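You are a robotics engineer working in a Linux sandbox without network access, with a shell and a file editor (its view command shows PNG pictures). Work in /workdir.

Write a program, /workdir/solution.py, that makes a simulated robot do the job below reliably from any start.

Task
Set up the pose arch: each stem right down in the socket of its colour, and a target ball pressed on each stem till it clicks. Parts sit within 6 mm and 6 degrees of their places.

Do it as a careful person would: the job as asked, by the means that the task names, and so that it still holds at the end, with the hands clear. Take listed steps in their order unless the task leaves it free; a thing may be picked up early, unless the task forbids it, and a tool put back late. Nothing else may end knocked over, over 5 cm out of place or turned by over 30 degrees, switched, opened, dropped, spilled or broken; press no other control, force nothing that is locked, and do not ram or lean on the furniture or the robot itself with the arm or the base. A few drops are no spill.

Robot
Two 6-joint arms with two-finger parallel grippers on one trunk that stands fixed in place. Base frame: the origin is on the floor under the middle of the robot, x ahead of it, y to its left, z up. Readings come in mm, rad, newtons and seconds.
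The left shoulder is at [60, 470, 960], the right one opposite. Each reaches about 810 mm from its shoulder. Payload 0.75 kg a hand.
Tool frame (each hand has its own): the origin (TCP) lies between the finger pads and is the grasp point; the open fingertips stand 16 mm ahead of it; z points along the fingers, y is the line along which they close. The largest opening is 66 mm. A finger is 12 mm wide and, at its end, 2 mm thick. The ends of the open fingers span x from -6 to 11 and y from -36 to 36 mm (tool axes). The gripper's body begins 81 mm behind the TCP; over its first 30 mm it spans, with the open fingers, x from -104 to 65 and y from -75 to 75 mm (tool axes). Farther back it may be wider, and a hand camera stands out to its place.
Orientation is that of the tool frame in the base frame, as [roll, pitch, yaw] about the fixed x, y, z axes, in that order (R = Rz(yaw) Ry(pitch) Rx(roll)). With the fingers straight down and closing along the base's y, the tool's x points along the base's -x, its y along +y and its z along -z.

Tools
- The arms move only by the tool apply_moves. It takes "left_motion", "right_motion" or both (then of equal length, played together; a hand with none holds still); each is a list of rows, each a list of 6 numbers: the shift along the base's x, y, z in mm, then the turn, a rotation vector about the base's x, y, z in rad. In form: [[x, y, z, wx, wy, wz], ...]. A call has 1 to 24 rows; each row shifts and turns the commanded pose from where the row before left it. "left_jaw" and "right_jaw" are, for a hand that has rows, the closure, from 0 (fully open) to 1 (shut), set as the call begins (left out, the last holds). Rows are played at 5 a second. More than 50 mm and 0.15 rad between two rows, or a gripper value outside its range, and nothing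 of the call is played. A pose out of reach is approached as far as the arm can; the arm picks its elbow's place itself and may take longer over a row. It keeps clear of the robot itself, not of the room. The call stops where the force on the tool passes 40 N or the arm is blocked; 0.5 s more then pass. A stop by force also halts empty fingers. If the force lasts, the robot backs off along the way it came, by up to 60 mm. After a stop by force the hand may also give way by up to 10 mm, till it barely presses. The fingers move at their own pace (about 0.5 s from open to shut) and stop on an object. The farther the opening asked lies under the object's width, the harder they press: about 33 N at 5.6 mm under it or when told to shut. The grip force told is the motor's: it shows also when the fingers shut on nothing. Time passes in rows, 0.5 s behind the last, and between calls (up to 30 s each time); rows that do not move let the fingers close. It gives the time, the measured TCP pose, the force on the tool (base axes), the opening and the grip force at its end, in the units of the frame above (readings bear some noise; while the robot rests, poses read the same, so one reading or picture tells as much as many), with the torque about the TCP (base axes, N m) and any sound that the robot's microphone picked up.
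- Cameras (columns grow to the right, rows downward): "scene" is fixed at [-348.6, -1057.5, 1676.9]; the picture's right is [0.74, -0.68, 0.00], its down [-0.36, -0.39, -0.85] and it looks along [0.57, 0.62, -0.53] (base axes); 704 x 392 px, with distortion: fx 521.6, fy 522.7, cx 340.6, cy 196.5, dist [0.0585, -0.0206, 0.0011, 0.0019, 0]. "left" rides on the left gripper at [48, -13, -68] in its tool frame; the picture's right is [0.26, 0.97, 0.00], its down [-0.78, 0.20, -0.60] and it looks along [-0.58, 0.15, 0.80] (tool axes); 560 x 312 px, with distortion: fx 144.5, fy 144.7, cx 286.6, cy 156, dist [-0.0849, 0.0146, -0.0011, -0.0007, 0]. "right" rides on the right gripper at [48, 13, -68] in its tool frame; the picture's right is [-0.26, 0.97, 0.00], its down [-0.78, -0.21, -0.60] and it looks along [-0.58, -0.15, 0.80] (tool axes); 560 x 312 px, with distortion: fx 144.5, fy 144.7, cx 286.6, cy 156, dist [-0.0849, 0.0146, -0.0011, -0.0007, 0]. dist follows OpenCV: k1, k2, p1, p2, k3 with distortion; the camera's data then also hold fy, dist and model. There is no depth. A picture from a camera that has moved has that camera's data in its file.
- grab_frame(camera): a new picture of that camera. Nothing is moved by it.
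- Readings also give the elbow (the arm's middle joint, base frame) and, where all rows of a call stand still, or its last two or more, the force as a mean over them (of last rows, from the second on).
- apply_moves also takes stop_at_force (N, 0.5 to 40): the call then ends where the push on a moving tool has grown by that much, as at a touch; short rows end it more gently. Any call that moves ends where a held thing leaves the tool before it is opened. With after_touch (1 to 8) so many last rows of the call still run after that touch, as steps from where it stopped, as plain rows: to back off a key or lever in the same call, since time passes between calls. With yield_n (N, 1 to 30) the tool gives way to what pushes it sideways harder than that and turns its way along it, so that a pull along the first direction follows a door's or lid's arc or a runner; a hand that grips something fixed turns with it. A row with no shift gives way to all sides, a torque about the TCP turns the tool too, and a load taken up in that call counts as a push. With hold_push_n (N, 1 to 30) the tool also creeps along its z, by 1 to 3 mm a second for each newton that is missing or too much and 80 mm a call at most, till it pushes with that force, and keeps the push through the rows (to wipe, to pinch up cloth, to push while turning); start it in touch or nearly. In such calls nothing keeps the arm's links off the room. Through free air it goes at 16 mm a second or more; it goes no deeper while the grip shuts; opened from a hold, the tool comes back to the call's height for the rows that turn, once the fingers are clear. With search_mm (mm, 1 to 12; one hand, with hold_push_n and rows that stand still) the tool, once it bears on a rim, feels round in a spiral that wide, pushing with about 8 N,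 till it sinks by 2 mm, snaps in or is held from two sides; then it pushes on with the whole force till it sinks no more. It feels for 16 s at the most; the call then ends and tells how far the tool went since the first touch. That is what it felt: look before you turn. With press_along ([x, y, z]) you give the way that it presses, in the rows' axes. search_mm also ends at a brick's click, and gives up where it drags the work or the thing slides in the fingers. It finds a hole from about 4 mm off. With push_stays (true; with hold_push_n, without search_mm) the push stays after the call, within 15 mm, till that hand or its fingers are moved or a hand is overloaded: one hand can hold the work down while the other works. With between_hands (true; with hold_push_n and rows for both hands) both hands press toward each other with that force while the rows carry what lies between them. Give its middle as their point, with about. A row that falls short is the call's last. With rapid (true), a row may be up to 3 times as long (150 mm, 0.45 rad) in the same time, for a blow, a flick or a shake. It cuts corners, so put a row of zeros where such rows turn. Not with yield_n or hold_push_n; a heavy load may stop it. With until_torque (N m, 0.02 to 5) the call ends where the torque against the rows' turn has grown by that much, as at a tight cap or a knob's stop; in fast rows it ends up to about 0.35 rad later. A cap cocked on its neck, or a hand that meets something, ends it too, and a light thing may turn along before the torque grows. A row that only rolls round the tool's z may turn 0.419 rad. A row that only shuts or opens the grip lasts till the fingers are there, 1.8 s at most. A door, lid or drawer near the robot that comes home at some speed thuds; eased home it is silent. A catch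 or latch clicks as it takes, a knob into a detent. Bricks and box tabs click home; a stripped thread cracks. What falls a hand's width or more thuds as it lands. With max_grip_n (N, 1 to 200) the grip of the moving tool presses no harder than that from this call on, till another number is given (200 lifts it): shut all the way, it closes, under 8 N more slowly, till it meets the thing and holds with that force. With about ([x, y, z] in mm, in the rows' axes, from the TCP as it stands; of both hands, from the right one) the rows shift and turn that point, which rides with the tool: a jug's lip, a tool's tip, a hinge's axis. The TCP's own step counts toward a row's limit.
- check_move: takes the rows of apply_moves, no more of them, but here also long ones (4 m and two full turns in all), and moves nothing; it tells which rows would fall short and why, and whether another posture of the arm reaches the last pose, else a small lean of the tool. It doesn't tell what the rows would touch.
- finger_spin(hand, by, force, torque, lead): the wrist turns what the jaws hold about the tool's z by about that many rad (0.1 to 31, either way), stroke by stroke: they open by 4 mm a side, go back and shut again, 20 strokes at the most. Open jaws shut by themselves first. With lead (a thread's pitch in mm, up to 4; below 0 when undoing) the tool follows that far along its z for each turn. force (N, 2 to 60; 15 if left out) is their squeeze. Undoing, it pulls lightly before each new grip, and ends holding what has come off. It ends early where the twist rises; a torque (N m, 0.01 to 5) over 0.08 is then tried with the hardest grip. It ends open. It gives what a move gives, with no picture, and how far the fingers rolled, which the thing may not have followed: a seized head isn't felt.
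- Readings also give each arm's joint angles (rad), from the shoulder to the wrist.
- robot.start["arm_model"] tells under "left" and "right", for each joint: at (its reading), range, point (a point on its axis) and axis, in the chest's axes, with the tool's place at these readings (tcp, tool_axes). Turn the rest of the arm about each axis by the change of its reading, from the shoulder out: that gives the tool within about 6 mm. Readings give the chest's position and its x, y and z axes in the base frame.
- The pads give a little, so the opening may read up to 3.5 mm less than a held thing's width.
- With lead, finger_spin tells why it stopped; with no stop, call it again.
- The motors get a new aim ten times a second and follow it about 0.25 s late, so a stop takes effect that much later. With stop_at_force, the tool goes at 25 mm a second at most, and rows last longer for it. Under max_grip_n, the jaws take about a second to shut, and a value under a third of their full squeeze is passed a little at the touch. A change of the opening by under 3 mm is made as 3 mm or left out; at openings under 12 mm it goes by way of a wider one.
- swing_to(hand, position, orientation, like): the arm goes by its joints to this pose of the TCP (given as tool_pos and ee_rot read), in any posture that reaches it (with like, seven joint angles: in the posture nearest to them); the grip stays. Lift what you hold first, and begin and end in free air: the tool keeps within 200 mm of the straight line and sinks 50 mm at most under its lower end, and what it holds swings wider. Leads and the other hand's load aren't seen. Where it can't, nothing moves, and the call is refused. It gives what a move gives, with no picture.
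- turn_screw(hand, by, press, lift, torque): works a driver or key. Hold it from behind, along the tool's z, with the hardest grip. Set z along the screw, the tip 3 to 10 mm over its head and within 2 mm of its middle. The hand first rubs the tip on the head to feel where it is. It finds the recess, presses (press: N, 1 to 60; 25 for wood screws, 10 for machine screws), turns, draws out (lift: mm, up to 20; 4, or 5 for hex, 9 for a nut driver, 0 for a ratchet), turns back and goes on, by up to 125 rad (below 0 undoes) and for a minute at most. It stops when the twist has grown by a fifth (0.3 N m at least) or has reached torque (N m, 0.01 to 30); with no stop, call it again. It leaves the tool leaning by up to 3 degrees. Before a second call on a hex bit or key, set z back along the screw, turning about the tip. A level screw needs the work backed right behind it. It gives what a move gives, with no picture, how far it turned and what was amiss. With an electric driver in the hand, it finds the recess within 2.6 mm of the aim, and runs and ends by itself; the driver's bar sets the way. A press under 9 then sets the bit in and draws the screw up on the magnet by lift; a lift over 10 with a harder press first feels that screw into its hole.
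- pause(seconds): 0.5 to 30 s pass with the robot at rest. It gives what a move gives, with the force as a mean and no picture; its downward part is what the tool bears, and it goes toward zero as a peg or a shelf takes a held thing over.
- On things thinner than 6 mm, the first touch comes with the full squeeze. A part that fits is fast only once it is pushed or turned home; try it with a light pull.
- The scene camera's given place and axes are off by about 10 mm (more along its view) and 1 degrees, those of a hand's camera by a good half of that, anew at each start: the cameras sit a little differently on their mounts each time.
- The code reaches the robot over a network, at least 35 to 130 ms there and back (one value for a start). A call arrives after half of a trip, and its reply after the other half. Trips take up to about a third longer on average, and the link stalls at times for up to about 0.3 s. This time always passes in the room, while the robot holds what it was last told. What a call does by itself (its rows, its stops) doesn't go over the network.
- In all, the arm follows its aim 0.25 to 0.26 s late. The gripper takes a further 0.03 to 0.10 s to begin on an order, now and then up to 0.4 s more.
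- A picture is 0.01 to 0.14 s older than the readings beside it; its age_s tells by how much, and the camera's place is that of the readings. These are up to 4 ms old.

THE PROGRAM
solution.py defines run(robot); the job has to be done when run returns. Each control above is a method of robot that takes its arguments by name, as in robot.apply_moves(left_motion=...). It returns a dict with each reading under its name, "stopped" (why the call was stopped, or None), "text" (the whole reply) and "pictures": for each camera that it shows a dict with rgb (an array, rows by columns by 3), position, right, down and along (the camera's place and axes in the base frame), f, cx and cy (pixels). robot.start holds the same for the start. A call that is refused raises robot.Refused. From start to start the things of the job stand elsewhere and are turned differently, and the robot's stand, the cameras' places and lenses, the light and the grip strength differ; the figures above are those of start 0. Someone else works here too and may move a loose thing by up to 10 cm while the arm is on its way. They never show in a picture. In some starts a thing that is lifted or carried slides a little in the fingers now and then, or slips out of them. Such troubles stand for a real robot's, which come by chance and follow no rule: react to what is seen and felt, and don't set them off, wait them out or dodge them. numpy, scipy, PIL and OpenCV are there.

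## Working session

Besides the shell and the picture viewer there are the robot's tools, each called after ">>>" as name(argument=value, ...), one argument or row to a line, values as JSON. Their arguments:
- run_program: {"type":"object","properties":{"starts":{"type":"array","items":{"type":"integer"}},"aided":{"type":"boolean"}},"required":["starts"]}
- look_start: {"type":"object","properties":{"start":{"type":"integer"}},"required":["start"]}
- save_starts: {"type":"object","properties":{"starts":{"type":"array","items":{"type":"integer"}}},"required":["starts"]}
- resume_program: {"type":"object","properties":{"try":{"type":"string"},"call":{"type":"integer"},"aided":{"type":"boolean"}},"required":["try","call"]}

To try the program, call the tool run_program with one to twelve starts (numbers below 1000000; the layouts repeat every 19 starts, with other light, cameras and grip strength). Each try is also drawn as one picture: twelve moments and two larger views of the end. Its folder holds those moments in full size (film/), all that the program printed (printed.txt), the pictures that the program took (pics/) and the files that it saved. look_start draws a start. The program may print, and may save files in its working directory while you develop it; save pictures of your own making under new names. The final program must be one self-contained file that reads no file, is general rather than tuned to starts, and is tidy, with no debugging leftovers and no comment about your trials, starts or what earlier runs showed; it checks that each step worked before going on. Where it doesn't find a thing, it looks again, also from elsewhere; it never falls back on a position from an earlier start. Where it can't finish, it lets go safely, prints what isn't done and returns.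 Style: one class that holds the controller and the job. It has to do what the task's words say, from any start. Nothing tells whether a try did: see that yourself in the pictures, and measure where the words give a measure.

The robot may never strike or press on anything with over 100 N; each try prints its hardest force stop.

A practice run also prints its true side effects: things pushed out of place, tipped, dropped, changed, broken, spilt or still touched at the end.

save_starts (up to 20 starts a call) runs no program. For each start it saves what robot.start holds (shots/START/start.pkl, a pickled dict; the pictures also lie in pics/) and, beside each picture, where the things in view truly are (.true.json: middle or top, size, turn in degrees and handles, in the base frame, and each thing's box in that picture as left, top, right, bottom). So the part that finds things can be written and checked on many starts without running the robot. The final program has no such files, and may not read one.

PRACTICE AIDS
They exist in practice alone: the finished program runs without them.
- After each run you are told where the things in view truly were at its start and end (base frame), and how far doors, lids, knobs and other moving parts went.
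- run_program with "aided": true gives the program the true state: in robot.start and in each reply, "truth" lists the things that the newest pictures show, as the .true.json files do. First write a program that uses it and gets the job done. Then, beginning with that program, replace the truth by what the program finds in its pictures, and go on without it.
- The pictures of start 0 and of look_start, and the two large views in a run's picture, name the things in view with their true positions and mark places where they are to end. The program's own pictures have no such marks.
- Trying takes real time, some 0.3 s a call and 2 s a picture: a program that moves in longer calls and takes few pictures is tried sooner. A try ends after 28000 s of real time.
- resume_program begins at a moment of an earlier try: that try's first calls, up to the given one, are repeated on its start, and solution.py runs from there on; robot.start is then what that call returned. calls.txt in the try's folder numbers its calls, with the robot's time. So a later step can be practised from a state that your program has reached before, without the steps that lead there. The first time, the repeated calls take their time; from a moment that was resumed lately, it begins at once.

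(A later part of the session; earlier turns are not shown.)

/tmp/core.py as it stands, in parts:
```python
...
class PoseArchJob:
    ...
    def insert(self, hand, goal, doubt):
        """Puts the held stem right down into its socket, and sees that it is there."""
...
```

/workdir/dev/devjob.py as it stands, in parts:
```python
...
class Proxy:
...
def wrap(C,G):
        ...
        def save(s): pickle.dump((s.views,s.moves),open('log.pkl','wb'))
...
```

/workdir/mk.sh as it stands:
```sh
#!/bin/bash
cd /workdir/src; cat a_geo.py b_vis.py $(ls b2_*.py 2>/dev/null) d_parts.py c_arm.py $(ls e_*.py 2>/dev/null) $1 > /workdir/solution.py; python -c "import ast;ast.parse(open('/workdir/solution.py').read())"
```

```bash
cd /workdir && cat dev/devjob.py && cat src/c_arm.py
```

```text
import pickle,time,numpy as np
np.set_printoptions(precision=2,suppress=True,linewidth=200)
class Proxy:
    def __init__(s,r,j): s.r=r; s.j=j; s.start=r.start; s.Refused=r.Refused
    def __getattr__(s,n):
        f=getattr(s.r,n)
        def g(**k):
            s.j.calls+=1; o=f(**k); s.j.truth=o.get('truth') or s.j.truth
            extra=[l for l in o['text'].split('\n') if not l.startswith(('time','left','right','chest','taken'))]
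            if extra: print('   #%d text:'%s.j.calls,' | '.join(extra)[:250])
            return o
        return g
def wrap(C,G):
    class D(C):
        def __init__(s,robot,resume=False):
            s.calls=0; s.truth=robot.start.get('truth'); s.views=[]; s.moves=[]; s.t0=time.time()
            if resume: s.robot=Proxy(robot,s); s.reading=robot.start
            else: super().__init__(Proxy(robot,s))
        def look(s,hand):
            v=super().look(hand); a=s.arms[hand]
            s.views.append(dict(call=s.calls,cast=a.cast,picture=v.picture,pose=v.pose,hand=hand,joints=v.joints,width=v.width,truth=s.truth,mount=s.mount(hand),offsets=a.offsets.copy(),grip=a.grip,load=a.load and a.load.name,arch=s.arch.pose,rack=s.rack.pose,table=s.table,
                things=[(t.name,t.state,t.pose) for t in [*s.stems.values(),*s.balls]],bias={h:x.bias.copy() for h,x in s.arms.items()},arms={h:dict(vars(x),load=None,bias=x.bias.copy()) for h,x in s.arms.items()},plate=s.plate.pose,leaflet=s.leaflet.pose,crowned={c for c,x in s.stems.items() if x.crowned},by=[f.function for f in __import__('inspect').stack()[1:4]]))
            return v
        def play(s,hand,aims,**o):
            q0=s.joints(hand)
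            try: super().play(hand,aims,**o)
            finally:
                q=s.joints(hand); s.moves.append((s.calls,hand,q0,q,G['nearest_posture'](hand,s.arms[hand].aim,q),np.r_[s.reading[hand+'_contact_force'],s.reading[hand+'_wrist_torque']],s.width(hand),__import__('inspect').stack()[2].function))
        def report(s):
            print('t',s.reading['time'],'real',round(time.time()-s.t0),'calls',s.calls,'table',round(s.table,1),'arch',G['to_step'](s.arch.pose)*[1,1,1,57,57,57],'rack-arch',G['to_step'](np.linalg.inv(s.arch.pose)@s.rack.pose)*[1,1,1,57,57,57])
            for h,a in s.arms.items():
                E=np.array([x.weights@G['to_step'](np.linalg.inv(s.links(h,x.joints).tool@s.mount(h))@x.fixture.pose@np.linalg.inv(x.seen)) for x in s.sightings if x.hand==h])
                print(h,'off',np.degrees(a.offsets),'mount',s.mount(h)[:3,3],a.mount_step*[1,1,1,57,57,57],'n',len(E),'chi',np.sqrt((E**2).mean(1)).round(1)[-12:],'bias',1000*a.bias.ravel().round(4))
        def dump(s,name,**extra):
            print('DUMP',name,'at call',s.calls)
            pickle.dump(({k:v for k,v in vars(s).items() if k not in ('robot','views','moves','t0')},extra),open(name+'.pkl','wb'))
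        def load(s,path):
            d,extra=pickle.load(open(path,'rb')); r=s.reading; vars(s).update(d); s.reading=r; return extra
        def save(s): pickle.dump((s.views,s.moves),open('log.pkl','wb'))
    return D

def resume(C,G,robot,run,call):
    import glob
    V,M=pickle.load(open(f'/workdir/runs/{run}/log.pkl','rb')); d=[v for v in V if v['call']==call][0]
    class R: pass
    r=R(); r.start=pickle.load(open(sorted(glob.glob('/workdir/shots/*/start.pkl'))[0],'rb')); r.Refused=robot.Refused
    J=wrap(C,G)(r); J.robot.r=robot; J.calls=call
    J.table=d['table']; J.arch.pose=d['arch']; J.rack.pose=d['rack']; shift=G['shift']
    J.plate.pose=d.get('plate',d['arch']@shift(-140,-280)); J.leaflet.pose=d.get('leaflet',d['arch']@shift(160,-50))
    for c in d.get('crowned',()): J.stems[c]=G['new_stem'](c,True)
    for h,a in J.arms.items():
        e=[v for v in V if v['call']<=call and v['hand']==h][-1]
        a.offsets,a.mount,a.cast,a.grip,a.synced=e['offsets'],e['mount'],e['cast'],e['grip'],True
        a.aim=G['links'](h,[m for m in M if m[0]<=call and m[1]==h][-1][4]).tool
        if 'arms' in d: vars(a).update(d['arms'][h])
    for n,s,p in d['things']:
        if n=='ball': b=G['new_ball'](np.zeros(3)); J.balls.append(b)
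        else: b=J.stems[n.split()[0]]
        b.pose,b.state=p,s
        if s=='held': J.arms[d['hand']].load=b
    J.last_seen=d['arch'][:3,3]
    J.reading=robot.pause(seconds=0.5)
    return J,d

# -------------------------------------------------------------------------------- the job

class PoseArchJob:
    """Drives both arms and sets up the arch."""

    BACK, RAISE = 45.0, 46.0  # how far a hand stands back from a part, and how far it lifts it

    def __init__(self, robot):
        self.robot, self.reading = robot, robot.start
        self.arms = {}
        for hand in SIDES:
            picture, camera = robot.start["pictures"][hand], np.eye(4)
            camera[:3, :3] = Rotation.from_matrix(np.c_[picture["right"], picture["down"], picture["along"]]).as_matrix()
            camera[:3, 3] = picture["position"]
            self.arms[hand] = Record(aim=self.read_pose(hand), offsets=np.zeros(6), bias=np.zeros((2, 6)),
                                     mount=inv(self.read_pose(hand)) @ camera, mount_step=np.zeros(6),
                                     cast=colour_cast([picture]), synced=False, load=None, grip=None)
        self.table = TABLE
        self.arch = Record(solids=arch_solids(), pose=None)
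        self.rack = Record(solids=rack_solids(), pose=None)
        self.platform = Record(solids=[solid(box((-400, 190), 1600, (0, 835)))], pose=np.eye(4))
        self.plate = Record(solids=[solid(np.vstack([PLATE_TOP, PLATE_TOP * (1, 1, 0)]), "plain")], pose=None)
        self.leaflet = Record(solids=[solid(np.vstack([box((-10, 210), 440, (0,)), box((130, 210), 440, (275,))]))], pose=None)
        self.stems = {colour: new_stem(colour) for colour in STEM_LENGTH}
        self.balls = []
        self.sightings = []
        self.snaps = self.balls_gone = 0
        self.last_seen = None

    # --- the state of the arms

    def read_pose(self, hand):
        pose = shift(*self.reading[hand + "_tool_pos"])
        pose[:3, :3] = Rotation.from_euler("xyz", self.reading[hand + "_ee_rot"]).as_matrix()
        return pose

    def joints(self, hand):
        signs = (-1, 1, 1, -1, 1, -1) if hand == "left" else 1
        return nearest_posture(hand, self.read_pose(hand), np.delete(self.reading[hand + "_joint angles"], 2) * signs)

    def links(self, hand, q):
        return links(hand, q + self.arms[hand].offsets)

    def postures(self, hand, poses):
        return postures(hand, poses) - self.arms[hand].offsets

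    def tool(self, hand):
        """Where the tool truly is."""
        return self.links(hand, self.joints(hand)).tool

    def width(self, hand):
        return self.reading[hand + "_width"]

    def carried(self, hand):
        """The pose of the hand's load."""
        return self.tool(hand) @ self.arms[hand].grip

    def obstacles(self, skip=()):
        things = [self.platform, self.arch, self.rack, self.plate, self.leaflet, *self.stems.values(), *self.balls]
        held = [arm.load for arm in self.arms.values()]
        return [thing for thing in things if thing.pose is not None and not among(thing, [*skip, *held])]

    def room(self, hand, q, width, skip=(), table=True):
        """The clearance of the arm and its load in each posture, from everything but the skipped things."""
        arm, load = self.links(hand, q), self.arms[hand].load
        points, needs = hand_points(width)
        if load is not None and not among(load, skip):
            points = np.vstack([points, carry(self.arms[hand].grip, load.hull)])
            needs = np.r_[needs, np.zeros(len(load.hull))]
        behind = carry(arm.tool, [0, 0, -130] * np.ones((1, 3)))[:, 0]
        limbs = np.r_[np.linspace(arm.points[:, 2], arm.points[:, 3], 8), np.linspace(arm.points[:, 3], behind, 3)]
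        points = np.concatenate([carry(arm.tool, points), limbs.swapaxes(0, 1)], 1)
        free = points[..., 2].ravel() - self.table + (0 if table else 10)
        for thing in self.obstacles(skip):
            local = carry(inv(thing.pose), points.reshape(-1, 3))
            for body in thing.solids:
                free = np.minimum(free, distances(local, body, 80))
        return (free.reshape(len(q), -1) - np.r_[needs, np.full(len(limbs), 50)]).min(1)

    # --- moving

    def order(self, side, aim, control, **arguments):
        """Calls a control that takes the commanded pose of this side's hand to the aim."""
        arm = self.arms[side]
        try:
            self.reading = control(**arguments)
        except self.robot.Refused as refusal:
            raise Setback("the %s arm refused: %s" % (side, refusal))
        self.snaps += any(line.startswith("heard") and ("snap" in line or "click" in line)
                          for line in self.reading["text"].splitlines())
        arm.aim = aim
        if self.reading["stopped"]:
            arm.aim, arm.synced = self.read_pose(side), False
            raise Setback("the %s arm %s" % (side, self.reading["stopped"]))

    def play(self, hand, aims, **options):
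        """Sends commanded poses, one a row."""
        arm = self.arms[hand]
        for first in range(0, len(aims), 24):
            poses = np.concatenate([[arm.aim], aims[first:first + 24]])
            rows = np.c_[np.diff(poses[:, :3, 3], axis=0), to_step(poses[1:] @ inv(poses[:-1]))[:, 3:]]
            self.order(hand, poses[-1], self.robot.apply_moves, **{hand + "_motion": rows.tolist()}, **options)

    def lead(self, hand, q, ways):
        """How far the command has to be ahead of joints that go these ways (1, -1, or 0 to stay)."""
        load, (back, forth) = weight(hand, q), self.arms[hand].bias
        return (ways * (JOINT_PLAY + JOINT_PLAY_LOADED * np.abs(load) + (forth - back) / 2)
                - JOINT_SAG * load + (forth + back) / 2)

    def follow(self, hand, path, force=None):
        """Takes the joints through these postures, one a row, making up for their sag and friction.

        With a force (a vector, N) the command also leads by what it takes to push so at the pads.
        """
        start, path = self.joints(hand), np.array([*path, path[-1]])
        ways, way, last = [], np.zeros(6), start
        for q in path:
            moves = np.abs(q - last) * JOINT_LEVER > 0.2
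            way, last = np.where(moves, np.sign(q - last), way), np.where(moves, q, last)
            ways.append(way)
        command = path + self.lead(hand, path, np.array(ways))
        if force is not None:
            arm = self.links(hand, path)
            levers = np.cross(arm.axes, carry(arm.tool, [[PAD_X, 0, 9]]) - arm.points) / 1000
            command += levers @ force / JOINT_STIFFNESS
        self.play(hand, self.in_rows(hand, links(hand, np.clip(command, JOINT_MIN + 0.01, JOINT_MAX - 0.01)).tool))
        q = self.joints(hand)
        if force is None and self.arms[hand].synced and np.abs(q - path[-1]).max() < 0.04:
            for row, direction in enumerate((-1, 1)):
                moved = (way == direction) & ((q - start) * direction > 0.002)
                self.arms[hand].bias[row] += moved * (path[-1] - q) * (0.5, 0.5, 0.3, 0.2, 0.2, 0.2)

    def in_rows(self, hand, aims):
        """The same aims, with more in between wherever one row would be too long."""
        rows = [self.arms[hand].aim]
        for aim in aims:
            last = rows[-1]
            step = to_step(inv(last) @ aim)
            count = int(max(norm(step[:3]) / 49, norm(step[3:]) / 0.148)) + 1
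            rows += [last @ from_step(step * k / count) for k in range(1, count)] + [aim]
        return np.array(rows[1:])

    def between(self, hand, start, end, mm=35.0):
        """Postures from start to end by the joints, slow at both ends."""
        tools = self.links(hand, np.linspace(start, end, 9)).tool
        steps = to_step(inv(tools[:-1]) @ tools[1:])
        count = 8 * max(norm(steps[:, :3], axis=1).max() / mm, norm(steps[:, 3:], axis=1).max() / 0.12)
        pace = np.ones(int(max(count, np.abs(end - start).max() / 0.16)) + 2)
        pace[[0, -1]] = 0.4
        return start + np.outer(np.cumsum(pace) / pace.sum(), end - start)

    def route(self, hand, goal):
        """The postures of a way to the goal that keeps clear of everything known."""
        start, shoulder = self.joints(hand), np.array([0, 1, 0, 0, 0, 0])
        detours = [[start - up * shoulder] * (up > 0) + [goal - down * shoulder] * (down > 0)
                   for up, down in sorted(product((0, 0.15, 0.3, 0.55), repeat=2), key=sum)]
        detours += [[start - 0.3 * shoulder, self.home(hand), goal - 0.3 * shoulder]]
        best = (0, None)
        for detour in detours:
            stops = [start, *detour, goal]
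            path = np.vstack([start] + [self.between(hand, a, b, 15) for a, b in zip(stops, stops[1:])])
            room = self.room(hand, path, self.width(hand))
            gone = np.r_[0, np.cumsum(np.abs(np.diff(path, axis=0)) @ JOINT_LEVER)]
            wanted = np.minimum(22, np.minimum(room[0] + 0.1 * gone, room[-1] + 0.1 * (gone[-1] - gone)) - 2)
            margin = 12 + (room - wanted).min()
            if margin >= 12:
                return stops[1:]
            if margin > best[0] and room.min() >= min(room[0], room[-1], 6) - 1:
                best = margin, stops[1:]
        if best[1] is None:
            raise Setback("the %s arm has no clear way" % hand)
        return best[1]

    def swing(self, hand, q):
        """Goes by the joints, which alone can take the wrist through its straight position."""
        pose = links(hand, q + self.lead(hand, q[None], 0)[0]).tool
        signs = (-1, 1, 1, -1, 1, -1) if hand == "left" else 1
        self.order(hand, pose, self.robot.swing_to, hand=hand, position=pose[:3, 3].tolist(),
                   orientation=Rotation.from_matrix(pose[:3, :3]).as_euler("xyz").tolist(),
                   like=np.insert(q * signs, 2, 0).tolist())
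        self.arms[hand].synced = True

    def travel(self, hand, goal):
        """Moves to a posture through free air, after getting the other arm out of the way."""
        other = "left" if hand == "right" else "right"
        if np.abs(self.joints(other) - self.home(other)).max() > 0.15:
            self.go(other, self.home(other))
        self.go(hand, goal)

    def go(self, hand, goal):
        stops = [self.joints(hand), *self.route(hand, goal)]
        path = np.vstack([self.between(hand, a, b) for a, b in zip(stops, stops[1:])])
        straight = np.abs(path[:, 4]) < 0.18
        for stretch in np.split(np.arange(len(path)), np.flatnonzero(np.diff(straight)) + 1):
            if straight[stretch[0]]:
                for row in [*stretch[3::4], min(stretch[-1] + 1, len(path) - 1)]:
                    self.swing(hand, path[row])
            else:
                self.follow(hand, path[stretch])
        if not self.arms[hand].synced or np.abs(self.joints(hand) - goal).max() > 0.15:
            self.swing(hand, goal)

    def home(self, hand):
        return postures(hand, shift(340, 520 * SIDES[hand], 1040) @ DOWN)[0]

    def line(self, hand, pose, mm=12.0):
        """The postures on a straight line from here to a true pose of the tool."""
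        here, q, path = self.tool(hand), self.joints(hand), []
        step = to_step(inv(here) @ pose)
        count = int(max(norm(step[:3]) / mm, norm(step[3:]) / 0.08)) + 1
        for k in range(1, count + 1):
            both = self.postures(hand, here @ from_step(step * k / count))
            nearer = both[np.argmin(np.abs(both - q).sum(1))]
            if ease(nearer) < -0.12 or min(*nearer - JOINT_MIN, *JOINT_MAX - nearer) < 0 or np.abs(nearer - q).max() > 0.6:
                raise Setback("the %s arm can't follow the line" % hand)
            q = nearer
            path.append(q)
        return path

    def move(self, hand, pose, within=None, mm=12.0):
        """Moves the tool in a straight line; with within (mm), corrects it till it is that close."""
        self.follow(hand, self.line(hand, pose, mm))
        for attempt in range(8 if within else 0):
            error = to_step(inv(self.tool(hand)) @ pose)
            if norm(error[:3]) + 30 * norm(error[3:]) < within * (1 + 0.15 * attempt):
                break
            self.follow(hand, self.line(hand, pose))

    def bring(self, hand, pose, **how):
        """Moves the load in a straight line to a pose."""
        self.move(hand, pose @ inv(self.arms[hand].grip), **how)

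    def jaws(self, hand, width):
        """Opens or shuts the fingers with the arm at rest."""
        q = self.joints(hand)[None]
        rest = links(hand, q + self.lead(hand, q, 0)).tool
        self.play(hand, self.in_rows(hand, np.repeat(rest, 4, 0)), **{hand + "_jaw": 1 - width / WIDEST})

    # --- looking

    def look(self, hand):
        picture = self.robot.grab_frame(camera=hand)["pictures"][hand]
        view = develop(picture, self.tool(hand) @ self.mount(hand), self.arms[hand].cast)
        view.hand, view.joints, view.width, view.picture = hand, self.joints(hand), self.width(hand), picture
        view.unmasked = mask_out(view, [Record(solids=finger_solids(view.width), pose=self.tool(hand))])
        return view

    def look_from_sides(self, hand, tool):
        """Pictures from either side of a pose of the tool, as far out as there is room."""
        views = []
        for side in (1, -1):
            for sideways in (32, 18):
                with suppress(Setback):
                    path = self.line(hand, tool @ shift(y=side * sideways))
                    if self.room(hand, np.array(path), self.width(hand)).min() > 4:
                        self.follow(hand, path)
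                        views.append(self.look(hand))
                        break
        return views

    def mount(self, hand):
        return from_step(self.arms[hand].mount_step) @ self.arms[hand].mount

    def blockers(self, view, skip=()):
        """All that may hide something from this camera."""
        arm, tool = self.arms[view.hand], view.pose @ inv(self.mount(view.hand))
        things = [Record(solids=finger_solids(view.width), pose=tool)]
        if arm.load is not None and not among(arm.load, skip):
            things.append(placed(arm.load, tool @ arm.grip))
        return things + self.obstacles(skip)

    def sights(self, views, *skip):
        return [(view, self.blockers(view, skip)) for view in views]

    def viewpoint(self, hand, point, distance, toward=(0, 0, -1), spin=None):
        """A clear posture whose camera has the point above the fingertips, looking about this way."""
        ahead = self.mount(hand)[:3, 3] + distance * unit(np.array([-0.12, 0, 1]))
        turns = np.array([turn("z", heading) @ turn("y", -tilt) @ turn("z", roll - heading) @ DOWN
                          for heading in range(0, 360, 20) for tilt in (0, 15, 30, 45, 60, 75) for roll in range(0, 360, 30)])
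        tools = shift(*point) @ turns @ shift(*-ahead)
        q = self.postures(hand, tools)
        merit = (np.minimum(ease(q), 0.2) - np.radians(angle(tools[:, :3, 2], np.array(toward, float)))[:, None]
                 - 0.15 * np.abs(q - self.joints(hand)).sum(2))
        if spin is not None:
            merit -= np.radians(angle(tools[:, :3, 0], np.array(spin, float)))[:, None]
        q = q[ease(q) > 0][np.argsort(-merit[ease(q) > 0])]
        for first in range(0, min(len(q), 300), 20):
            clear = self.room(hand, q[first:first + 20], self.width(hand)) > 22
            if clear.any():
                return q[first + np.argmax(clear)]
        return None

    # --- calibration

    def calibrate_mount(self, hand, views):
        """Finds how the camera sits on the hand from the outline of the open fingers; tells if that worked."""
        arm = self.arms[hand]
        images = [view.picture["rgb"] / np.percentile(view.picture["rgb"], 80) for view in views]
        arm.cast = colour_cast([view.picture for view in views])
        view = develop({**views[0].picture, "rgb": 75 * (np.max(images, 0) + np.mean(images, 0))}, arm.mount, arm.cast)
        fingers, tips, fits = Record(solids=finger_solids(views[0].width), pose=np.eye(4)), shift(z=5), []
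        for depth in (0, -12, 12):
            start = search([(view, [])], placed(fingers, shift(-0.5 * depth, 0, depth)), tips, spread(6, 0.3))
            fits.append(fit([(view, [])], placed(fingers, shift(*start[:3, 3])), tips, spread(5, 0.25)))
        best = max(fits, key=lambda found: found.share)
        if best.share > 0.7:
            arm.mount = inv(best.pose) @ arm.mount
        return best.share > 0.7

    def dressed(self, fixture):
        """A fixture together with the stems that are taken to stand in it."""
        if fixture is not self.rack:
            return fixture
        extra = [solid(carry(rack_cup(colour), body.corners), body.look)
                 for colour, stem in self.stems.items() if stem.state == "racked" for body in stem.solids]
        return Record(solids=fixture.solids + extra, pose=fixture.pose)

    def sight(self, view, fixture, doubt, starts=None):
        """Fits a fixture to a picture and keeps the result for the calibration."""
        model = self.dressed(fixture)
        racked = [stem for stem in self.stems.values() if stem.state == "racked"] * (fixture is self.rack)
        fits = [match(self.sights([view], fixture, *racked), placed(model, pose), view.pose, doubt)
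                for pose in ([fixture.pose] if starts is None else starts)]
        best = max(fits, key=lambda found: found.share, default=None)
        if best is None or best.share < 0.5 or best.count < 50:
            return None
        covariance = inv(best.information + np.diag(spread(30, 10) ** -2.0)) + np.diag(spread(0.7, 0.2) ** 2)
        self.sightings.append(Record(hand=view.hand, joints=view.joints, fixture=fixture, seen=inv(view.pose) @ best.pose,
                                     weights=np.linalg.cholesky(inv(covariance)).T))
        if fixture.pose is None:
            fixture.pose = best.pose
        return best

    def adjust(self):
        """Finds the joint offsets, camera mounts and fixture poses that explain all sightings best."""
        fixtures = [fixture for fixture in (self.arch, self.rack, self.plate) if fixture.pose is not None]
        doubt = np.r_[np.tile(np.r_[np.radians([1, 1, 1, 3, 3, 3]), spread(0.3, 0.4)], 2), 5]

        def unpack(x):
            for k, arm in enumerate(self.arms.values()):
                arm.offsets, arm.mount_step = x[12 * k:12 * k + 6], x[12 * k + 6:12 * k + 12]
            self.table = TABLE + x[24]
            for fixture, (px, py, yaw) in zip(fixtures, x[25:].reshape(-1, 3)):
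                fixture.pose = shift(px, py, self.table) @ turn("z", yaw)

        def errors(x):
            unpack(x)
            parts = [x[:25] / doubt]
            for hand in SIDES:
                these = [s for s in self.sightings if s.hand == hand]
                if these:
                    cameras = self.links(hand, np.array([s.joints for s in these])).tool @ self.mount(hand)
                    steps = to_step(inv(cameras) @ [s.fixture.pose for s in these] @ inv([s.seen for s in these]))
                    parts.append((np.array([s.weights for s in these]) @ steps[..., None]).ravel())
            return np.concatenate(parts)

        start = np.concatenate([*(np.r_[arm.offsets, arm.mount_step] for arm in self.arms.values()), [self.table - TABLE],
                                *([*f.pose[:2, 3], np.degrees(to_step(f.pose)[5])] for f in fixtures)])
        scale = np.r_[doubt, np.ones(3 * len(fixtures))]
        unpack(least_squares(errors, start, loss="soft_l1", f_scale=2, x_scale=scale, max_nfev=20).x)
        for colour, stem in self.stems.items():
            if stem.state == "racked" and self.rack.pose is not None:
                stem.pose = self.rack.pose @ rack_cup(colour)

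    def refresh(self, view):
        """Develops an earlier picture again, with the calibration as it now is."""
        pose = self.links(view.hand, view.joints).tool @ self.mount(view.hand)
        vars(view).update(vars(develop(view.picture, pose, self.arms[view.hand].cast)))
        return view

    def find_leaflet(self, views):
        poses = np.array([self.arch.pose @ shift(x, y) @ turn("z", yaw) for x in range(70, 240, 10)
                          for y in range(-200, 201, 15) for yaw in range(-28, 29, 4)])
        self.leaflet.pose, merit = best_placement(views, poses, LEAFLET_FACE, lambda view: view.colours["pale"])
        print("leaflet", to_step(inv(self.arch.pose) @ self.leaflet.pose) * S6, merit)  # DBG

    def find_plate(self, view):
        poses = np.array([self.arch.pose @ shift(x, y) @ turn("z", yaw) for x in range(-200, -79, 5)
                          for y in range(-360, -199, 5) for yaw in (-8, -4, 0, 4, 8)])
        pose, merit = best_placement([view], poses, PLATE_TOP, lambda view: -view.grey)
        found = self.sight(view, self.plate, spread(4, 1.5), [pose]) if merit > 0.22 else None
        print("plate", to_step(inv(self.arch.pose) @ pose) * S6, merit, found and (found.count, found.share, to_step(inv(self.arch.pose) @ found.pose) * S6))  # DBG

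    def get_bearings(self, hand):
        """Looks from one group of stations after another till the hand has seen the fixtures. Gives the pictures."""
        side, views = SIDES[hand], []
        for stations in STATIONS:
            for x, y, z, tilt, yaw in stations:
                self.travel(hand, postures(hand, shift(x, side * y, z) @ turn("z", side * yaw) @ turn("y", -tilt) @ DOWN)[0])
                views.append(self.look(hand))
            if self.calibrate_mount(hand, views):
                for view, fixture in product(views[-len(stations):], (self.arch, self.rack)):
                    self.sight(self.refresh(view), fixture, spread(8, 2.5), fixture_candidates(view, self.dressed(fixture)))
            if self.arch.pose is not None and self.rack.pose is not None and sum(s.hand == hand for s in self.sightings) > 1:
                self.adjust()
                return views
        raise Setback("the %s camera doesn't show the arch and the rack" % hand)

    def survey(self):
        """Finds what stands on the table, and calibrates both arms on the things that are screwed down."""
        for hand in SIDES:
            self.go(hand, self.home(hand))
        views = []
        for hand, side in SIDES.items():
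            views += self.get_bearings(hand)
            if self.leaflet.pose is None:
                self.find_leaflet([self.refresh(view) for view in views])
            for toward, spin in (((1, -side, -1.2), (0, 0, -1)), ((1, 0.3 * side, -1), (0, 0, -1)), ((0.3, -side, -1.5), (-1, 0, 0))):
                posture = self.viewpoint(hand, carry(self.arch.pose, [0, 50 * side, 60]), 230, toward, spin)
                if posture is not None:
                    self.travel(hand, posture)
                    views.append(self.look(hand))
                    for fixture in (self.arch, self.rack):
                        self.sight(views[-1], fixture, spread(4, 1.5))
                    self.adjust()
        self.find_leaflet([self.refresh(view) for view in views])
        self.last_seen = carry(self.arch.pose, [-100, -250, 0])
        for view in self.sweep(self.last_seen, 6):
            self.find_plate(view)
            self.adjust()
            self.notice_balls(self.refresh(view))
```

```bash
cd /workdir && cat > src/z_dev.py <<'EOF'

import sys,pickle,time,builtins; sys.path.insert(0,'/workdir/dev')
import devjob
S6=np.array([1,1,1,57.3,57.3,57.3])
_log=open('log.txt','w',buffering=1)
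def print(*a):
    builtins.print(*a,file=_log)
    t=str(a[0])
    if not t.startswith((' ','take','lay','plate','leaflet','t','left','right')) or t.startswith('the') or t.startswith('things'): builtins.print(*a)
devjob.print=print
def run(robot):
    J=devjob.wrap(PoseArchJob,globals())(robot)
    try: J.run()
    finally:
        J.save()
        L=open('log.txt').read().split('\n')
        builtins.print('pecks',[int(l.split()[4]) for l in L if 'PECK' in l and ' in ' in l],'misses',sum('PECK' in l and ' miss ' in l for l in L),'takes',sum(l.startswith('take') for l in L),'slid',sum('SLID' in l for l in L))
EOF
./mk.sh z_dev.py; cat src/e_find.py src/e_plan.py src/d_parts.py
```

```text
    # --- finding loose parts

    def nearer_hand(self, point):
        return "left" if point[1] > self.arch.pose[1, 3] + 30 else "right"

    def look_at(self, point, distance, toward):
        """A picture of a point, taken about this way; none if no hand gets there."""
        for hand in sorted(SIDES, key=lambda hand: hand != self.nearer_hand(point)):
            posture = self.viewpoint(hand, point, distance, toward)
            if posture is not None and self.arms[hand].load is None:
                self.travel(hand, posture)
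                return [self.look(hand)]
        return []

    def sweep(self, near, count):
        """Yields up to so many pictures of the table, from one place after another, beginning near a point."""
        points = [carry(self.arch.pose, (x, y, BALL_RADIUS)) for x in (-190, -20) for y in range(-420, 451, 145)]
        points.sort(key=lambda point: norm(point - near))
        for toward, point in list(product(((0, 0, -1), (0.7, 0, -1)), points))[:count]:
            yield from self.look_at(point, 250, toward)

    def circle(self, point, distance):
        """Pictures of a point from three sides."""
        return [view for toward in ((0.45, 0.5, -1), (0.45, -0.5, -1), (-0.45, 0, -1))
                for view in self.look_at(point, distance, toward)]

    def notice_balls(self, view):
        """Notes the balls in a picture that aren't known yet, and tells if there are any."""
        eye, before = view.pose[:3, 3], len(self.balls)
        for place, merit in ball_candidates(view, self.table, self.blockers(view, self.balls)):
            known = [norm(np.cross(ball.pose[:3, 3] - eye, unit(place - eye))) for ball in self.balls if ball.state != "held"]
            if merit > 0.72 and min(known, default=np.inf) > BALL_RADIUS and angle(eye - place, UP) < 55:
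                self.balls.append(new_ball(place))
                print("  noticed", carry(inv(self.arch.pose), place), merit)  # DBG
        return len(self.balls) > before

    def orient(self, ball, view, centre):
        """Adds what a picture shows of a resting ball's collar to what is known of it, and gives its axis."""
        ball.evidence = ball.evidence + collar_evidence(view, centre, WAYS)
        lowest = centre[2] - self.table + COLLAR_END * WAYS[:, 2] - COLLAR_RADIUS * norm(WAYS[:, :2], axis=1)
        lying, standing = (np.exp(-0.5 * ((angle(WAYS, -UP) - tilt) / 4) ** 2) for tilt in (BALL_TILT, 0))
        resting = 4 * (lying + standing * (centre[2] > self.table + 21)) - np.abs(lowest - np.clip(lowest, -3, 12))
        return -likeliest(WAYS, ball.evidence + resting)

    def examine(self, ball):
        """Sees just how a ball lies; forgets it if it isn't there."""
        views = self.circle(ball.pose[:3, 3], 140)
        centre = locate_sphere(views, ball.pose[:3, 3], (6, 6, 6))
        showing = [view for view in views if roundness(view, centre[None])[0] > 0.3]
        twins = [other for other in self.balls if other.state == "loose" and norm(other.pose[:3, 3] - centre) < 20]
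        if len(showing) < 2 or twins:
            self.lose(ball)
        else:
            ball.evidence, ball.state = 0.0, "loose"
            for view in showing:
                ball.pose = pointing(centre, self.orient(ball, view, locate_sphere([view], centre, (1, 1, 1))))
            print("  examined", carry(inv(self.arch.pose), centre), "tilt", angle(ball.pose[:3, 2], UP).round(), "yaw", np.degrees(np.arctan2(-ball.pose[1, 2], -ball.pose[0, 2])).round(), len(showing), ball.evidence.max().round(1))  # DBG
        for view in views:
            self.notice_balls(view)

    def lose(self, part):
        """Notes that a part isn't at its known pose any more."""
        print("  lost", part.name, carry(inv(self.arch.pose), part.pose[:3, 3]))  # DBG
        self.last_seen, part.pose, part.state = carry(part.pose, part.hull.mean(0)), None, "lost"
        self.balls = [ball for ball in self.balls if ball is not part]

    def find_balls(self):
        """Makes sure of how the loose balls lie, and looks for those that are missing."""
        views, bare = self.sweep(self.last_seen, 28), sum(not stem.crowned for stem in self.stems.values())
        while True:
            glimpsed = [ball for ball in self.balls if ball.state == "glimpsed"]
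            if glimpsed:
                self.examine(glimpsed[0])
            elif len(self.balls) >= bare - self.balls_gone:
                return
            elif (view := next(views, None)) is None:
                self.balls_gone = bare - len(self.balls)
            else:
                self.notice_balls(view)

    def stem_points(self, views, stem, points):
        """The largest cluster of those points that show the stem's colour wherever they are in sight."""
        socket = Record(solids=[solid(carry(socket_mouth(stem.colour), box(32, 32, (-48, 4))))], pose=self.arch.pose)
        in_sight, shown = np.sum([painted(view, stem.colour, points, [socket, self.leaflet]) for view in views], 0)
        return largest_cluster(points[(shown == in_sight) & (shown >= min(len(views), 2))], STEM_LENGTH[stem.colour])

    def find_stem(self, stem):
        """Looks all over the table for a stem that has gone from its place."""
        ground = lattice(range(200, 800, 3), range(-650, 600, 3), self.table + 8).reshape(-1, 3)
        for view in self.sweep(self.last_seen, 28):
            patch = self.stem_points([view], stem, ground[norm(ground - view.pose[:3, 3], axis=1) < 450])
            if len(patch) < 30:
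                continue
            middle, views = patch.mean(0), [view]
            views += self.circle(middle, 190)
            space = lattice(range(-130, 131, 3), range(-130, 131, 3), range(2, 190, 3)).reshape(-1, 3)
            points = self.stem_points(views, stem, space + (*middle[:2], self.table))
            if len(points) < 60:
                continue
            middle, axis = points.mean(0), np.linalg.svd(points - points.mean(0), full_matrices=False)[2][0]
            fits = []
            for way, roll in product((1, -1), (0, 45)):
                pivot = pointing(middle, way * axis)
                start = pivot @ turn("z", roll) @ shift(z=(PIN_LENGTH - STEM_LENGTH[stem.colour]) / 2)
                fits.append(match(self.sights(views[1:], stem), placed(stem, start), pivot, spread((3, 3, 10), (4, 4, 20))))
            best = max(fits, key=lambda found: found.met[0] + 4 * found.met[1])
            print("  found", stem.name, [(f.met, f.seen) for f in fits], to_step(inv(self.arch.pose) @ best.pose) * S6)  # DBG
            if best.share > 0.5:
                return self.settle(stem, best.pose)

    def settle(self, stem, pose):
        """Notes where a stem has come to rest."""
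        home = self.socket(stem.colour).pose
        foot, top = carry(inv(home) @ pose, [(0, 0, 0), (0, 0, 60)])
        stem.pose, stem.state = pose, "loose"
        if foot[2] < 4 and norm(foot[:2]) < 6 and norm(top[:2]) < 6:
            sag = from_step(np.r_[0, 0, 0, np.radians(STEM_LEAN) * unit(np.cross(home[2, :3], UP))])
            stem.pose, stem.state = home @ shift(z=SOCKET_DEPTH / 2) @ sag @ shift(z=-SOCKET_DEPTH / 2), "seated"

    def locate(self, views, part):
        """Where pictures show a part that should be about at its known pose; None if it isn't there."""
        if part.colour is None:
            centre = locate_sphere(views, part.pose[:3, 3], (4, 4, len(views)))
            axes = [self.orient(part, view, centre) for view in views]
            return pointing(centre, axes[-1]) if roundness(views[0], centre[None])[0] > 0.25 else None
        if part.state == "racked":
            found = self.sight(views[0], self.rack, spread(2.5, 0.8))
            pose = part.pose if found is None else found.pose @ rack_cup(part.colour)
            in_sight, shown = painted(views[0], part.colour, carry(pose, part.spine[:-2]), self.blockers(views[0], [part]))
            return pose if 2 * shown.sum() >= in_sight.sum() else None
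        pivot = shift(*carry(part.pose, part.spine.mean(0)))
        found = match(self.sights(views, part), part, pivot, spread((5, 5, len(views)), (1, 1, 8)))
        print("  locate", found.met, found.seen)  # DBG
        return found.pose if found.share > 0.5 and found.count > 15 else None

    def inspect(self, stem):
        """Looks whether a stem still stands right down in its socket."""
        socket = self.socket(stem.colour)
        views = self.look_at(carry(stem.pose, stem.spine[7]), 190, (1, 0, -0.8))
        if views:
            arch = match(self.sights(views, self.arch), self.arch, socket.mouth, spread(4, 1))
            seat = arch.pose @ inv(self.arch.pose) @ stem.pose
            found = match(self.sights(views, stem), placed(stem, seat), seat, spread((0.5, 0.5, 6), 1.5))
            print("  inspect", stem.name, arch.share, found.met, found.seen, to_step(inv(seat) @ found.pose) * S6)  # DBG
            self.settle(stem, stem.pose @ inv(seat) @ found.pose)
            if found.met[0] < 0.3 * found.seen[0]:
                self.lose(stem)

    # --- planning

    def options(self, hand, part, poses, grips, up, width):
        """The ways to hold a part at these poses, indexed by pose, grip, and spin and wrist.

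        Each has four postures (at the part, drawn back, raised, raised and drawn back) and a merit.
        """
        tools = poses[:, None, None] @ part.spins @ inv(grips)[:, None]
        raised, back = shift(*up * self.RAISE) @ tools, shift(z=-self.BACK)
        q = self.postures(hand, np.stack([tools, tools @ back, raised, raised @ back], -3)).swapaxes(-2, -3)
        merit = np.minimum(ease(q).min(-1), 0.3) - 0.05 * (q[..., 0, 4] < 0)
        points, needs = hand_points(width)
        outer = ConvexHull(points).vertices
        low = (tools[..., 2, :3] @ points[outer].T - needs[outer]).min(-1) + tools[..., 2, 3] - self.table
        merit[~(np.ptp(q, axis=-2).max(-1) < 0.9) | (low < 0.5)[..., None]] = -1
        shape = (len(poses), len(grips), -1)
        return Record(hand=hand, part=part, width=width, q=q.reshape(shape + (4, 6)), merit=merit.reshape(shape))

    def first_clear(self, options, pose, grip, margin=0):
        """The postures of the best of the options for one pose and grip that keep clear of everything."""
        q, merit = options.q[pose, grip], options.merit[pose, grip]
        rank = merit - 0.01 * np.nan_to_num(np.abs(q[:, 0] - self.joints(options.hand)).sum(1))
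        best = (-np.inf, None)
        for k in [k for k in np.argsort(-rank) if merit[k] > 0][:10]:
            if rank[k] < best[0]:
                break
            room = self.room(options.hand, q[k], options.width, skip=[options.part], table=False).min()
            if room > margin and rank[k] - 0.015 * max(14 - room, 0) > best[0]:
                best = rank[k] - 0.015 * max(14 - room, 0), q[k]
        return best[1]

    def fitting(self, hand, part, grips, goal):
        return self.options(hand, part, goal.pose[None], grips, goal.pose[:3, 2], part.opening)

    def spots(self, part, goal):
        """Poses for laying a part on the free table, and how well it could be fitted from each."""
        poses = np.array([self.arch.pose @ shift(x, y) @ turn("z", yaw) @ part.lying
                          for x in (-215, -175, -135) for y in range(-105, 141, 35) for yaw in range(0, 360, 30)])
        points = carry(poses, part.hull).reshape(-1, 3)
        free = np.min([distances(carry(inv(thing.pose), points), body, 80)
                       for thing in self.obstacles([part]) for body in thing.solids], 0).reshape(len(poses), -1).min(1)
        poses, free = poses[free > 18], free[free > 18]
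        onward = np.full(len(poses), -1.0)
        for hand in SIDES:
            good = part.grips[part.quality > 0]
            fitting = self.fitting(hand, part, good, goal)
            works = [k for k in range(len(good)) if self.first_clear(fitting, 0, k) is not None]
            if works:
                taking = self.options(hand, part, poses, good[works], UP, part.opening)
                onward = np.maximum(onward, np.minimum(taking.merit.max(2), fitting.merit.max(2)[:, works]).max(1))
        return poses, np.minimum(onward, 0.005 * free)

    def plan_fitting(self, part, goal, pose=None):
        """A hand, a grip and the postures to take a part (were it at this pose) and fit it at once; or None."""
        grips, choices = part.grips[part.quality > 0], []
        for hand in SIDES:
            taking = (self.options(hand, part, part.pose[None], grips, way_out(part), part.opening) if pose is None else
                      self.options(hand, part, pose[None], grips, UP, part.opening))
            fitting = self.fitting(hand, part, grips, goal)
            merit = np.minimum(taking.merit[0].max(1), fitting.merit[0].max(1))
            choices += [(merit[k] + part.quality[k], k, taking, fitting) for k in np.flatnonzero(merit > 0.04)]
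        for margin, (_, k, taking, fitting) in product((8, 0), sorted(choices, key=lambda choice: -choice[0])):
            stops = self.first_clear(taking, 0, k)
            if stops is not None and self.first_clear(fitting, 0, k, margin) is not None:
                return taking.hand, grips[k], stops
        return None

    def plan_laying(self, hand, goal):
        """The postures to lay the load on the table: if possible flat, and so that it can be fitted from there."""
        part, grip = self.arms[hand].load, self.arms[hand].grip
        poses, onward = self.spots(part, goal)
        hanging = shift(z=self.table + 2 + max(FINGERTIP, carry(grip, part.hull)[:, 2].max())) @ DOWN @ grip
        hanging = np.array([shift(*pose[:2, 3]) @ turn("z", 30 * k) @ hanging for k, pose in enumerate(poses)])
        makeshift = None
        for resting in [shift(z=drop) @ poses for drop in (0.5, 2, 4, 8)] + [hanging]:
            laying = self.options(hand, part, resting, grip[None], UP, part.opening)
            merit = np.minimum(laying.merit.max((1, 2)), np.maximum(onward, 0.001))
            for k in np.argsort(-merit - 0.1 * onward)[:40]:
                stops = self.first_clear(laying, k, 0) if merit[k] > 0 else None
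                if stops is not None and onward[k] > 0 and self.plan_fitting(part, goal, poses[k]):
                    return stops
                makeshift = stops if makeshift is None else makeshift
            if makeshift is not None:
                return makeshift
        raise Setback("there is no place to lay the %s down" % part.name)

    def plan_relay(self, part, goal):
        """A hand, a grip and the postures to take a part and lay it where it can be taken better; or None."""
        poses, onward = self.spots(part, goal)
        best, choices = np.argsort(-onward)[:90], []
        for hand in SIDES:
            taking = self.options(hand, part, part.pose[None], part.grips, way_out(part), part.opening)
            for k in np.flatnonzero(taking.merit[0].max(1) > 0):
                laying = self.options(hand, part, poses[best], part.grips[k:k + 1], UP, part.opening)
                merit = min(taking.merit[0, k].max(), np.minimum(laying.merit.max((1, 2)), onward[best]).max())
                choices.append((max(merit, 0) + 0.5 * part.quality[k] - (merit <= 0), k, taking))
        for _, k, taking in sorted(choices, key=lambda choice: -choice[0]):
            stops = self.first_clear(taking, 0, k)
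            if stops is not None:
                return taking.hand, part.grips[k], stops
        return None

    def socket(self, colour):
        """The goal for a stem: its pose at home, what holds it there, and how it goes in (in mm and N)."""
        mouth = self.arch.pose @ socket_mouth(colour)
        return Record(colour=colour, pose=mouth @ shift(z=-SOCKET_DEPTH), holder=self.arch, mouth=mouth,
                      doubt=spread(2.5, 0.8), depth=SOCKET_DEPTH, entered=SOCKET_DEPTH - 2, play=1.3, force=12)

    def pin(self, colour):
        """The same for the ball on this stem."""
        top = self.stems[colour].pose @ shift(z=STEM_LENGTH[colour])
        return Record(colour=colour, pose=top @ shift(z=COLLAR_END - PIN_LENGTH), holder=self.stems[colour], mouth=top,
                      doubt=spread((2.5, 2.5, 2), (1, 1, 2)), depth=PIN_LENGTH, entered=5.5, play=1.0, force=28)

# ------------------------------------------------------------------------ parts and grips

def grip_at(slant, depth, height=0.0, skew=0.0):
    """A part's pose in the tool: its lower end points toward the camera's side, slant degrees off the fingers."""
    return shift(PAD_X, 0, depth) @ turn("y", 180 + slant) @ turn("x", skew) @ shift(z=-height)


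def new_stem(colour, crowned=False):
    """A stem, bare or with its ball on.

    Like a ball it has a list of grips; those of quality 0 only serve to lay it where it can be taken better.
    """
    length, solids = STEM_LENGTH[colour], stem_solids(colour)
    grips = [(grip_at(slant, depth, min(length - 22, 66)), 0.3 - 0.003 * abs(slant - 55) - 0.005 * (depth - 6))
             for slant in ((65, 75) if crowned else (35, 45, 57, 65, 75)) for depth in (6, 13)]
    grips += [(grip_at(slant, 13, height), 0) for slant in (60, 90, 120) for height in (22, length / 2 - 4)]
    spine = np.linspace((0, 0, 0), (0, 0, length), 12)
    hull, lying = (spine[:, None] + box(STEM_WIDTH, STEM_WIDTH, (0,))).reshape(-1, 3), turn("y", -90)
    if crowned:
        top = shift(z=length + COLLAR_END - PIN_LENGTH)
        solids = solids[:1] + [solid(carry(top, body.corners), body.look) for body in ball_solids()]
        hull, lying = np.vstack([hull, carry(top, sphere(BALL_RADIUS, 40))]), shift(z=3) @ turn("y", -86)
    return Record(name=colour + " stem", colour=colour, crowned=crowned, solids=solids, pose=None, state="racked",
                  spine=spine, hull=hull, spins=turn("z", np.arange(0, 360, 90)), thickness=11.2, opening=32.0,
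                  grips=np.array([grip for grip, _ in grips]), quality=np.array([quality for _, quality in grips]),
                  lying=shift(z=STEM_WIDTH / 2) @ lying @ shift(z=-length / 2))


def new_ball(centre):
    grips = [(grip_at(slant, depth, 0, skew), 0.3 - 0.003 * abs(slant - 70) - 0.008 * abs(skew) - 0.02 * (depth - 6.5))
             for slant in (38, 50, 62, 75, 88, 100) for depth, skew in ((6.5, 0), (9, 0), (9, -15), (9, 15))]
    grips += [(grip_at(slant, 9, 0, skew), 0) for slant in (-100, -75, -50, 20, 125) for skew in (0, -15, 15)]
    grips += [(grip_at(slant, 9, 0, skew), 0) for slant in (-75, 75) for skew in (-32, 32)]
    return Record(name="ball", colour=None, solids=ball_solids(), pose=shift(*centre), state="glimpsed", evidence=0.0,
                  hull=np.vstack([sphere(BALL_RADIUS, 40), cylinder(COLLAR_RADIUS, -COLLAR_END, -16)[::3]]),
                  spins=turn("z", np.arange(0, 360, 15)), thickness=26.5, opening=42.0,
                  grips=np.array([grip for grip, _ in grips]), quality=np.array([quality for _, quality in grips]),
                  lying=shift(z=BALL_RADIUS) @ turn("y", -BALL_TILT))


def among(thing, things):
    return any(thing is other for other in things)


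def in_view(part, grip):
    """Whether the end that is to be fitted points to where the hand's camera can guide it."""
    way = -grip[:3, 2]
    return way[0] > 0.3 and way[2] > (-0.45 if part.colour is None else 0.1) and abs(way[1]) < 0.42


def way_out(part):
    """The way to lift a part: along its axis if it stands in something, else straight up."""
    return part.pose[:3, 2] if part.pose[2, 2] > 0.7 else UP


def nearest_spin(part, pose, like):
    """Of the poses that a part's symmetry makes equal to this one, the one that is turned most like another."""
    local = inv(pose) @ like
    degrees = np.degrees(np.arctan2(local[1, 0] - local[0, 1], local[0, 0] + local[1, 1]))
    return pose @ turn("z", degrees if part.colour is None else 90 * round(degrees / 90))


def centred(part, grip):
    """The grip once the closing pads have centred the part between them, and squared it if it is a stem."""
    if part.colour is not None:
        face = grip[:3, :2].T[np.argmax(np.abs(grip[1, :2]))]
        pads = shift(PAD_X, 0, 9)
        grip = pads @ from_step(np.r_[0, 0, 0, np.cross(face, (0, np.sign(face[1]), 0))]) @ inv(pads) @ grip
    return shift(y=-grip[1, 3]) @ grip
```

>>> run_program(
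  starts=[12,15,16,17,5],
  aided=true,
)

```text
start 12: the program ran to its end; ended at 970 s after 635 calls; force stops 0; side effects: none; picture: runs/029_start12/film.png
truly, at the start (base frame, mm): red stem middle [370.0, 175.0, 788.0], turned -90.0 degrees; yellow stem middle [370.0, 310.0, 798.0], turned -90.0 degrees; green stem middle [370.0, 130.0, 808.0], turned -90.0 degrees; blue stem middle [370.0, 220.0, 798.0], turned -90.0 degrees; purple stem middle [370.0, 265.0, 788.0], turned -90.0 degrees; target ball middle [524.0, -306.0, 753.0], turned 163.0 degrees; target ball middle [431.0, -336.0, 753.0], turned -99.0 degrees; target ball middle [279.0, -456.0, 753.0], turned 135.0 degrees; target ball middle [546.0, -468.0, 753.0], turned -147.0 degrees; target ball middle [575.0, -534.0, 753.0], turned 9.0 degrees; leaflet middle [716.0, -203.0, 873.0], turned -93.0 degrees
truly, at the end (base frame, mm): red stem middle [510.0, 81.0, 799.0], turned 90.0 degrees; yellow stem middle [492.0, 12.0, 842.0], turned -90.0 degrees; green stem middle [510.0, -70.0, 868.0], turned -90.0 degrees; blue stem middle [492.0, -152.0, 842.0], turned -6.0 degrees; purple stem middle [510.0, -221.0, 799.0], turned 0.0 degrees; target ball middle [510.0, -70.0, 940.0], turned 174.0 degrees; target ball middle [471.0, -172.0, 897.0], turned 121.0 degrees; target ball middle [510.0, 113.0, 840.0], turned -68.0 degrees; target ball middle [471.0, 32.0, 897.0], turned -141.0 degrees; target ball middle [511.0, -253.0, 840.0], turned -133.0 degrees
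The pose arch is set up.
pecks [0, 0, 0, 1, 0, 0, 0, 4, 0, 0] misses 5 takes 13 slid 4

start 15: the program ran to its end; ended at 910 s after 641 calls; force stops 0; side effects: none; picture: runs/029_start15/film.png
truly, at the start (base frame, mm): red stem middle [420.0, 175.0, 788.0], turned -90.0 degrees; yellow stem middle [420.0, 310.0, 798.0], turned -90.0 degrees; green stem middle [420.0, 130.0, 808.0], turned -90.0 degrees; blue stem middle [420.0, 220.0, 798.0], turned -90.0 degrees; purple stem middle [420.0, 265.0, 788.0], turned -90.0 degrees; target ball middle [399.0, -173.0, 753.0], turned -102.0 degrees; target ball middle [326.0, -272.0, 753.0], turned -128.0 degrees; target ball middle [553.0, -304.0, 753.0], turned -82.0 degrees; target ball middle [620.0, -301.0, 753.0], turned -47.0 degrees; target ball middle [366.0, -389.0, 753.0], turned 180.0 degrees
truly, at the end (base frame, mm): red stem middle [560.0, 81.0, 799.0], turned 90.0 degrees; yellow stem middle [542.0, 12.0, 842.0], turned -90.0 degrees; green stem middle [560.0, -70.0, 868.0], turned -90.0 degrees; blue stem middle [542.0, -152.0, 842.0], turned -6.0 degrees; purple stem middle [560.0, -221.0, 799.0], turned 0.0 degrees; target ball middle [560.0, -70.0, 940.0], turned 174.0 degrees; target ball middle [561.0, 113.0, 840.0], turned 165.0 degrees; target ball middle [521.0, -172.0, 897.0], turned 129.0 degrees; target ball middle [521.0, 32.0, 897.0], turned -136.0 degrees; target ball middle [561.0, -253.0, 840.0], turned -166.0 degrees
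The pose arch is set up.
pecks [0, 0, 0, 1, 0, 0, 0, 2, 0, 0] misses 3 takes 13 slid 2

start 16: the program ran to its end; ended at 875 s after 584 calls; force stops 0; side effects: none; picture: runs/029_start16/film.png
truly, at the start (base frame, mm): red stem middle [370.0, 275.0, 788.0], turned -90.0 degrees; yellow stem middle [370.0, 410.0, 798.0], turned -90.0 degrees; green stem middle [370.0, 230.0, 808.0], turned -90.0 degrees; blue stem middle [370.0, 320.0, 798.0], turned -90.0 degrees; purple stem middle [370.0, 365.0, 788.0], turned -90.0 degrees; target ball middle [336.0, -14.0, 753.0], turned 132.0 degrees; target ball middle [355.0, -174.0, 759.0], turned 65.0 degrees; target ball middle [304.0, -236.0, 753.0], turned 8.0 degrees; target ball middle [506.0, -286.0, 753.0], turned -160.0 degrees; target ball middle [470.0, -229.0, 753.0], turned 20.0 degrees; leaflet middle [756.0, 128.0, 873.0], turned -88.0 degrees
truly, at the end (base frame, mm): red stem middle [510.0, 181.0, 799.0], turned 90.0 degrees; yellow stem middle [492.0, 112.0, 842.0], turned -91.0 degrees; green stem middle [510.0, 30.0, 868.0], turned -180.0 degrees; blue stem middle [492.0, -52.0, 842.0], turned -6.0 degrees; purple stem middle [510.0, -121.0, 799.0], turned 0.0 degrees; target ball middle [510.0, 30.0, 940.0], turned -170.0 degrees; target ball middle [471.0, -72.0, 897.0], turned 163.0 degrees; target ball middle [511.0, 213.0, 840.0], turned 164.0 degrees; target ball middle [511.0, -153.0, 840.0], turned -163.0 degrees; target ball middle [471.0, 132.0, 897.0], turned -142.0 degrees
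The pose arch is set up.
pecks [0, 0, 0, 0, 0, 1, 0, 0, 0, 0] misses 1 takes 13 slid 0

start 17: the program ran to its end; ended at 1016 s after 673 calls; force stops 0; side effects: none; picture: runs/029_start17/film.png
truly, at the start (base frame, mm): red stem middle [470.0, 225.0, 788.0], turned -90.0 degrees; yellow stem middle [470.0, 360.0, 798.0], turned -90.0 degrees; green stem middle [470.0, 180.0, 808.0], turned -90.0 degrees; blue stem middle [470.0, 270.0, 798.0], turned -90.0 degrees; purple stem middle [470.0, 315.0, 788.0], turned -90.0 degrees; target ball middle [474.0, -68.0, 753.0], turned -136.0 degrees; target ball middle [589.0, -287.0, 753.0], turned -119.0 degrees; target ball middle [409.0, -330.0, 753.0], turned -14.0 degrees; target ball middle [406.0, -395.0, 753.0], turned 10.0 degrees; target ball middle [597.0, -381.0, 753.0], turned 44.0 degrees
truly, at the end (base frame, mm): red stem middle [611.0, 131.0, 799.0], turned 90.0 degrees; yellow stem middle [592.0, 62.0, 842.0], turned 6.0 degrees; green stem middle [610.0, -20.0, 868.0], turned -90.0 degrees; blue stem middle [592.0, -102.0, 842.0], turned -6.0 degrees; purple stem middle [610.0, -171.0, 799.0], turned 1.0 degrees; target ball middle [610.0, -20.0, 940.0], turned -168.0 degrees; target ball middle [571.0, -122.0, 897.0], turned 179.0 degrees; target ball middle [571.0, 82.0, 897.0], turned -147.0 degrees; target ball middle [611.0, 163.0, 840.0], turned 155.0 degrees; target ball middle [611.0, -203.0, 840.0], turned -158.0 degrees
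The pose arch is set up.
pecks [0, 0, 0, 1, 0, 1, 0, 3, 1, 0] misses 6 takes 14 slid 0

start 5: the program ran to its end; ended at 955 s after 678 calls; force stops 0; side effects: none; picture: runs/029_start5/film.png
truly, at the start (base frame, mm): red stem middle [370.0, 275.0, 788.0], turned -90.0 degrees; yellow stem middle [370.0, 410.0, 798.0], turned -90.0 degrees; green stem middle [370.0, 230.0, 808.0], turned -90.0 degrees; blue stem middle [370.0, 320.0, 798.0], turned -90.0 degrees; purple stem middle [370.0, 365.0, 788.0], turned -90.0 degrees; target ball middle [284.0, -63.0, 753.0], turned 162.0 degrees; target ball middle [450.0, -240.0, 753.0], turned 123.0 degrees; target ball middle [370.0, -250.0, 765.0], turned 90.0 degrees; target ball middle [290.0, -210.0, 753.0], turned 88.0 degrees; target ball middle [262.0, -263.0, 752.0], turned 94.0 degrees
truly, at the end (base frame, mm): red stem middle [511.0, 181.0, 799.0], turned 90.0 degrees; yellow stem middle [492.0, 112.0, 842.0], turned -91.0 degrees; green stem middle [510.0, 30.0, 868.0], turned -90.0 degrees; blue stem middle [492.0, -52.0, 842.0], turned -6.0 degrees; purple stem middle [510.0, -121.0, 799.0], turned 0.0 degrees; target ball middle [510.0, 30.0, 940.0], turned -171.0 degrees; target ball middle [471.0, -72.0, 897.0], turned 150.0 degrees; target ball middle [471.0, 132.0, 897.0], turned 6.0 degrees; target ball middle [510.0, -153.0, 840.0], turned -170.0 degrees; target ball middle [511.0, 213.0, 840.0], turned -46.0 degrees
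The pose arch is set up.
pecks [0, 0, 0, 0, 0, 4, 1, 0, 5, 1] misses 11 takes 13 slid 0
```

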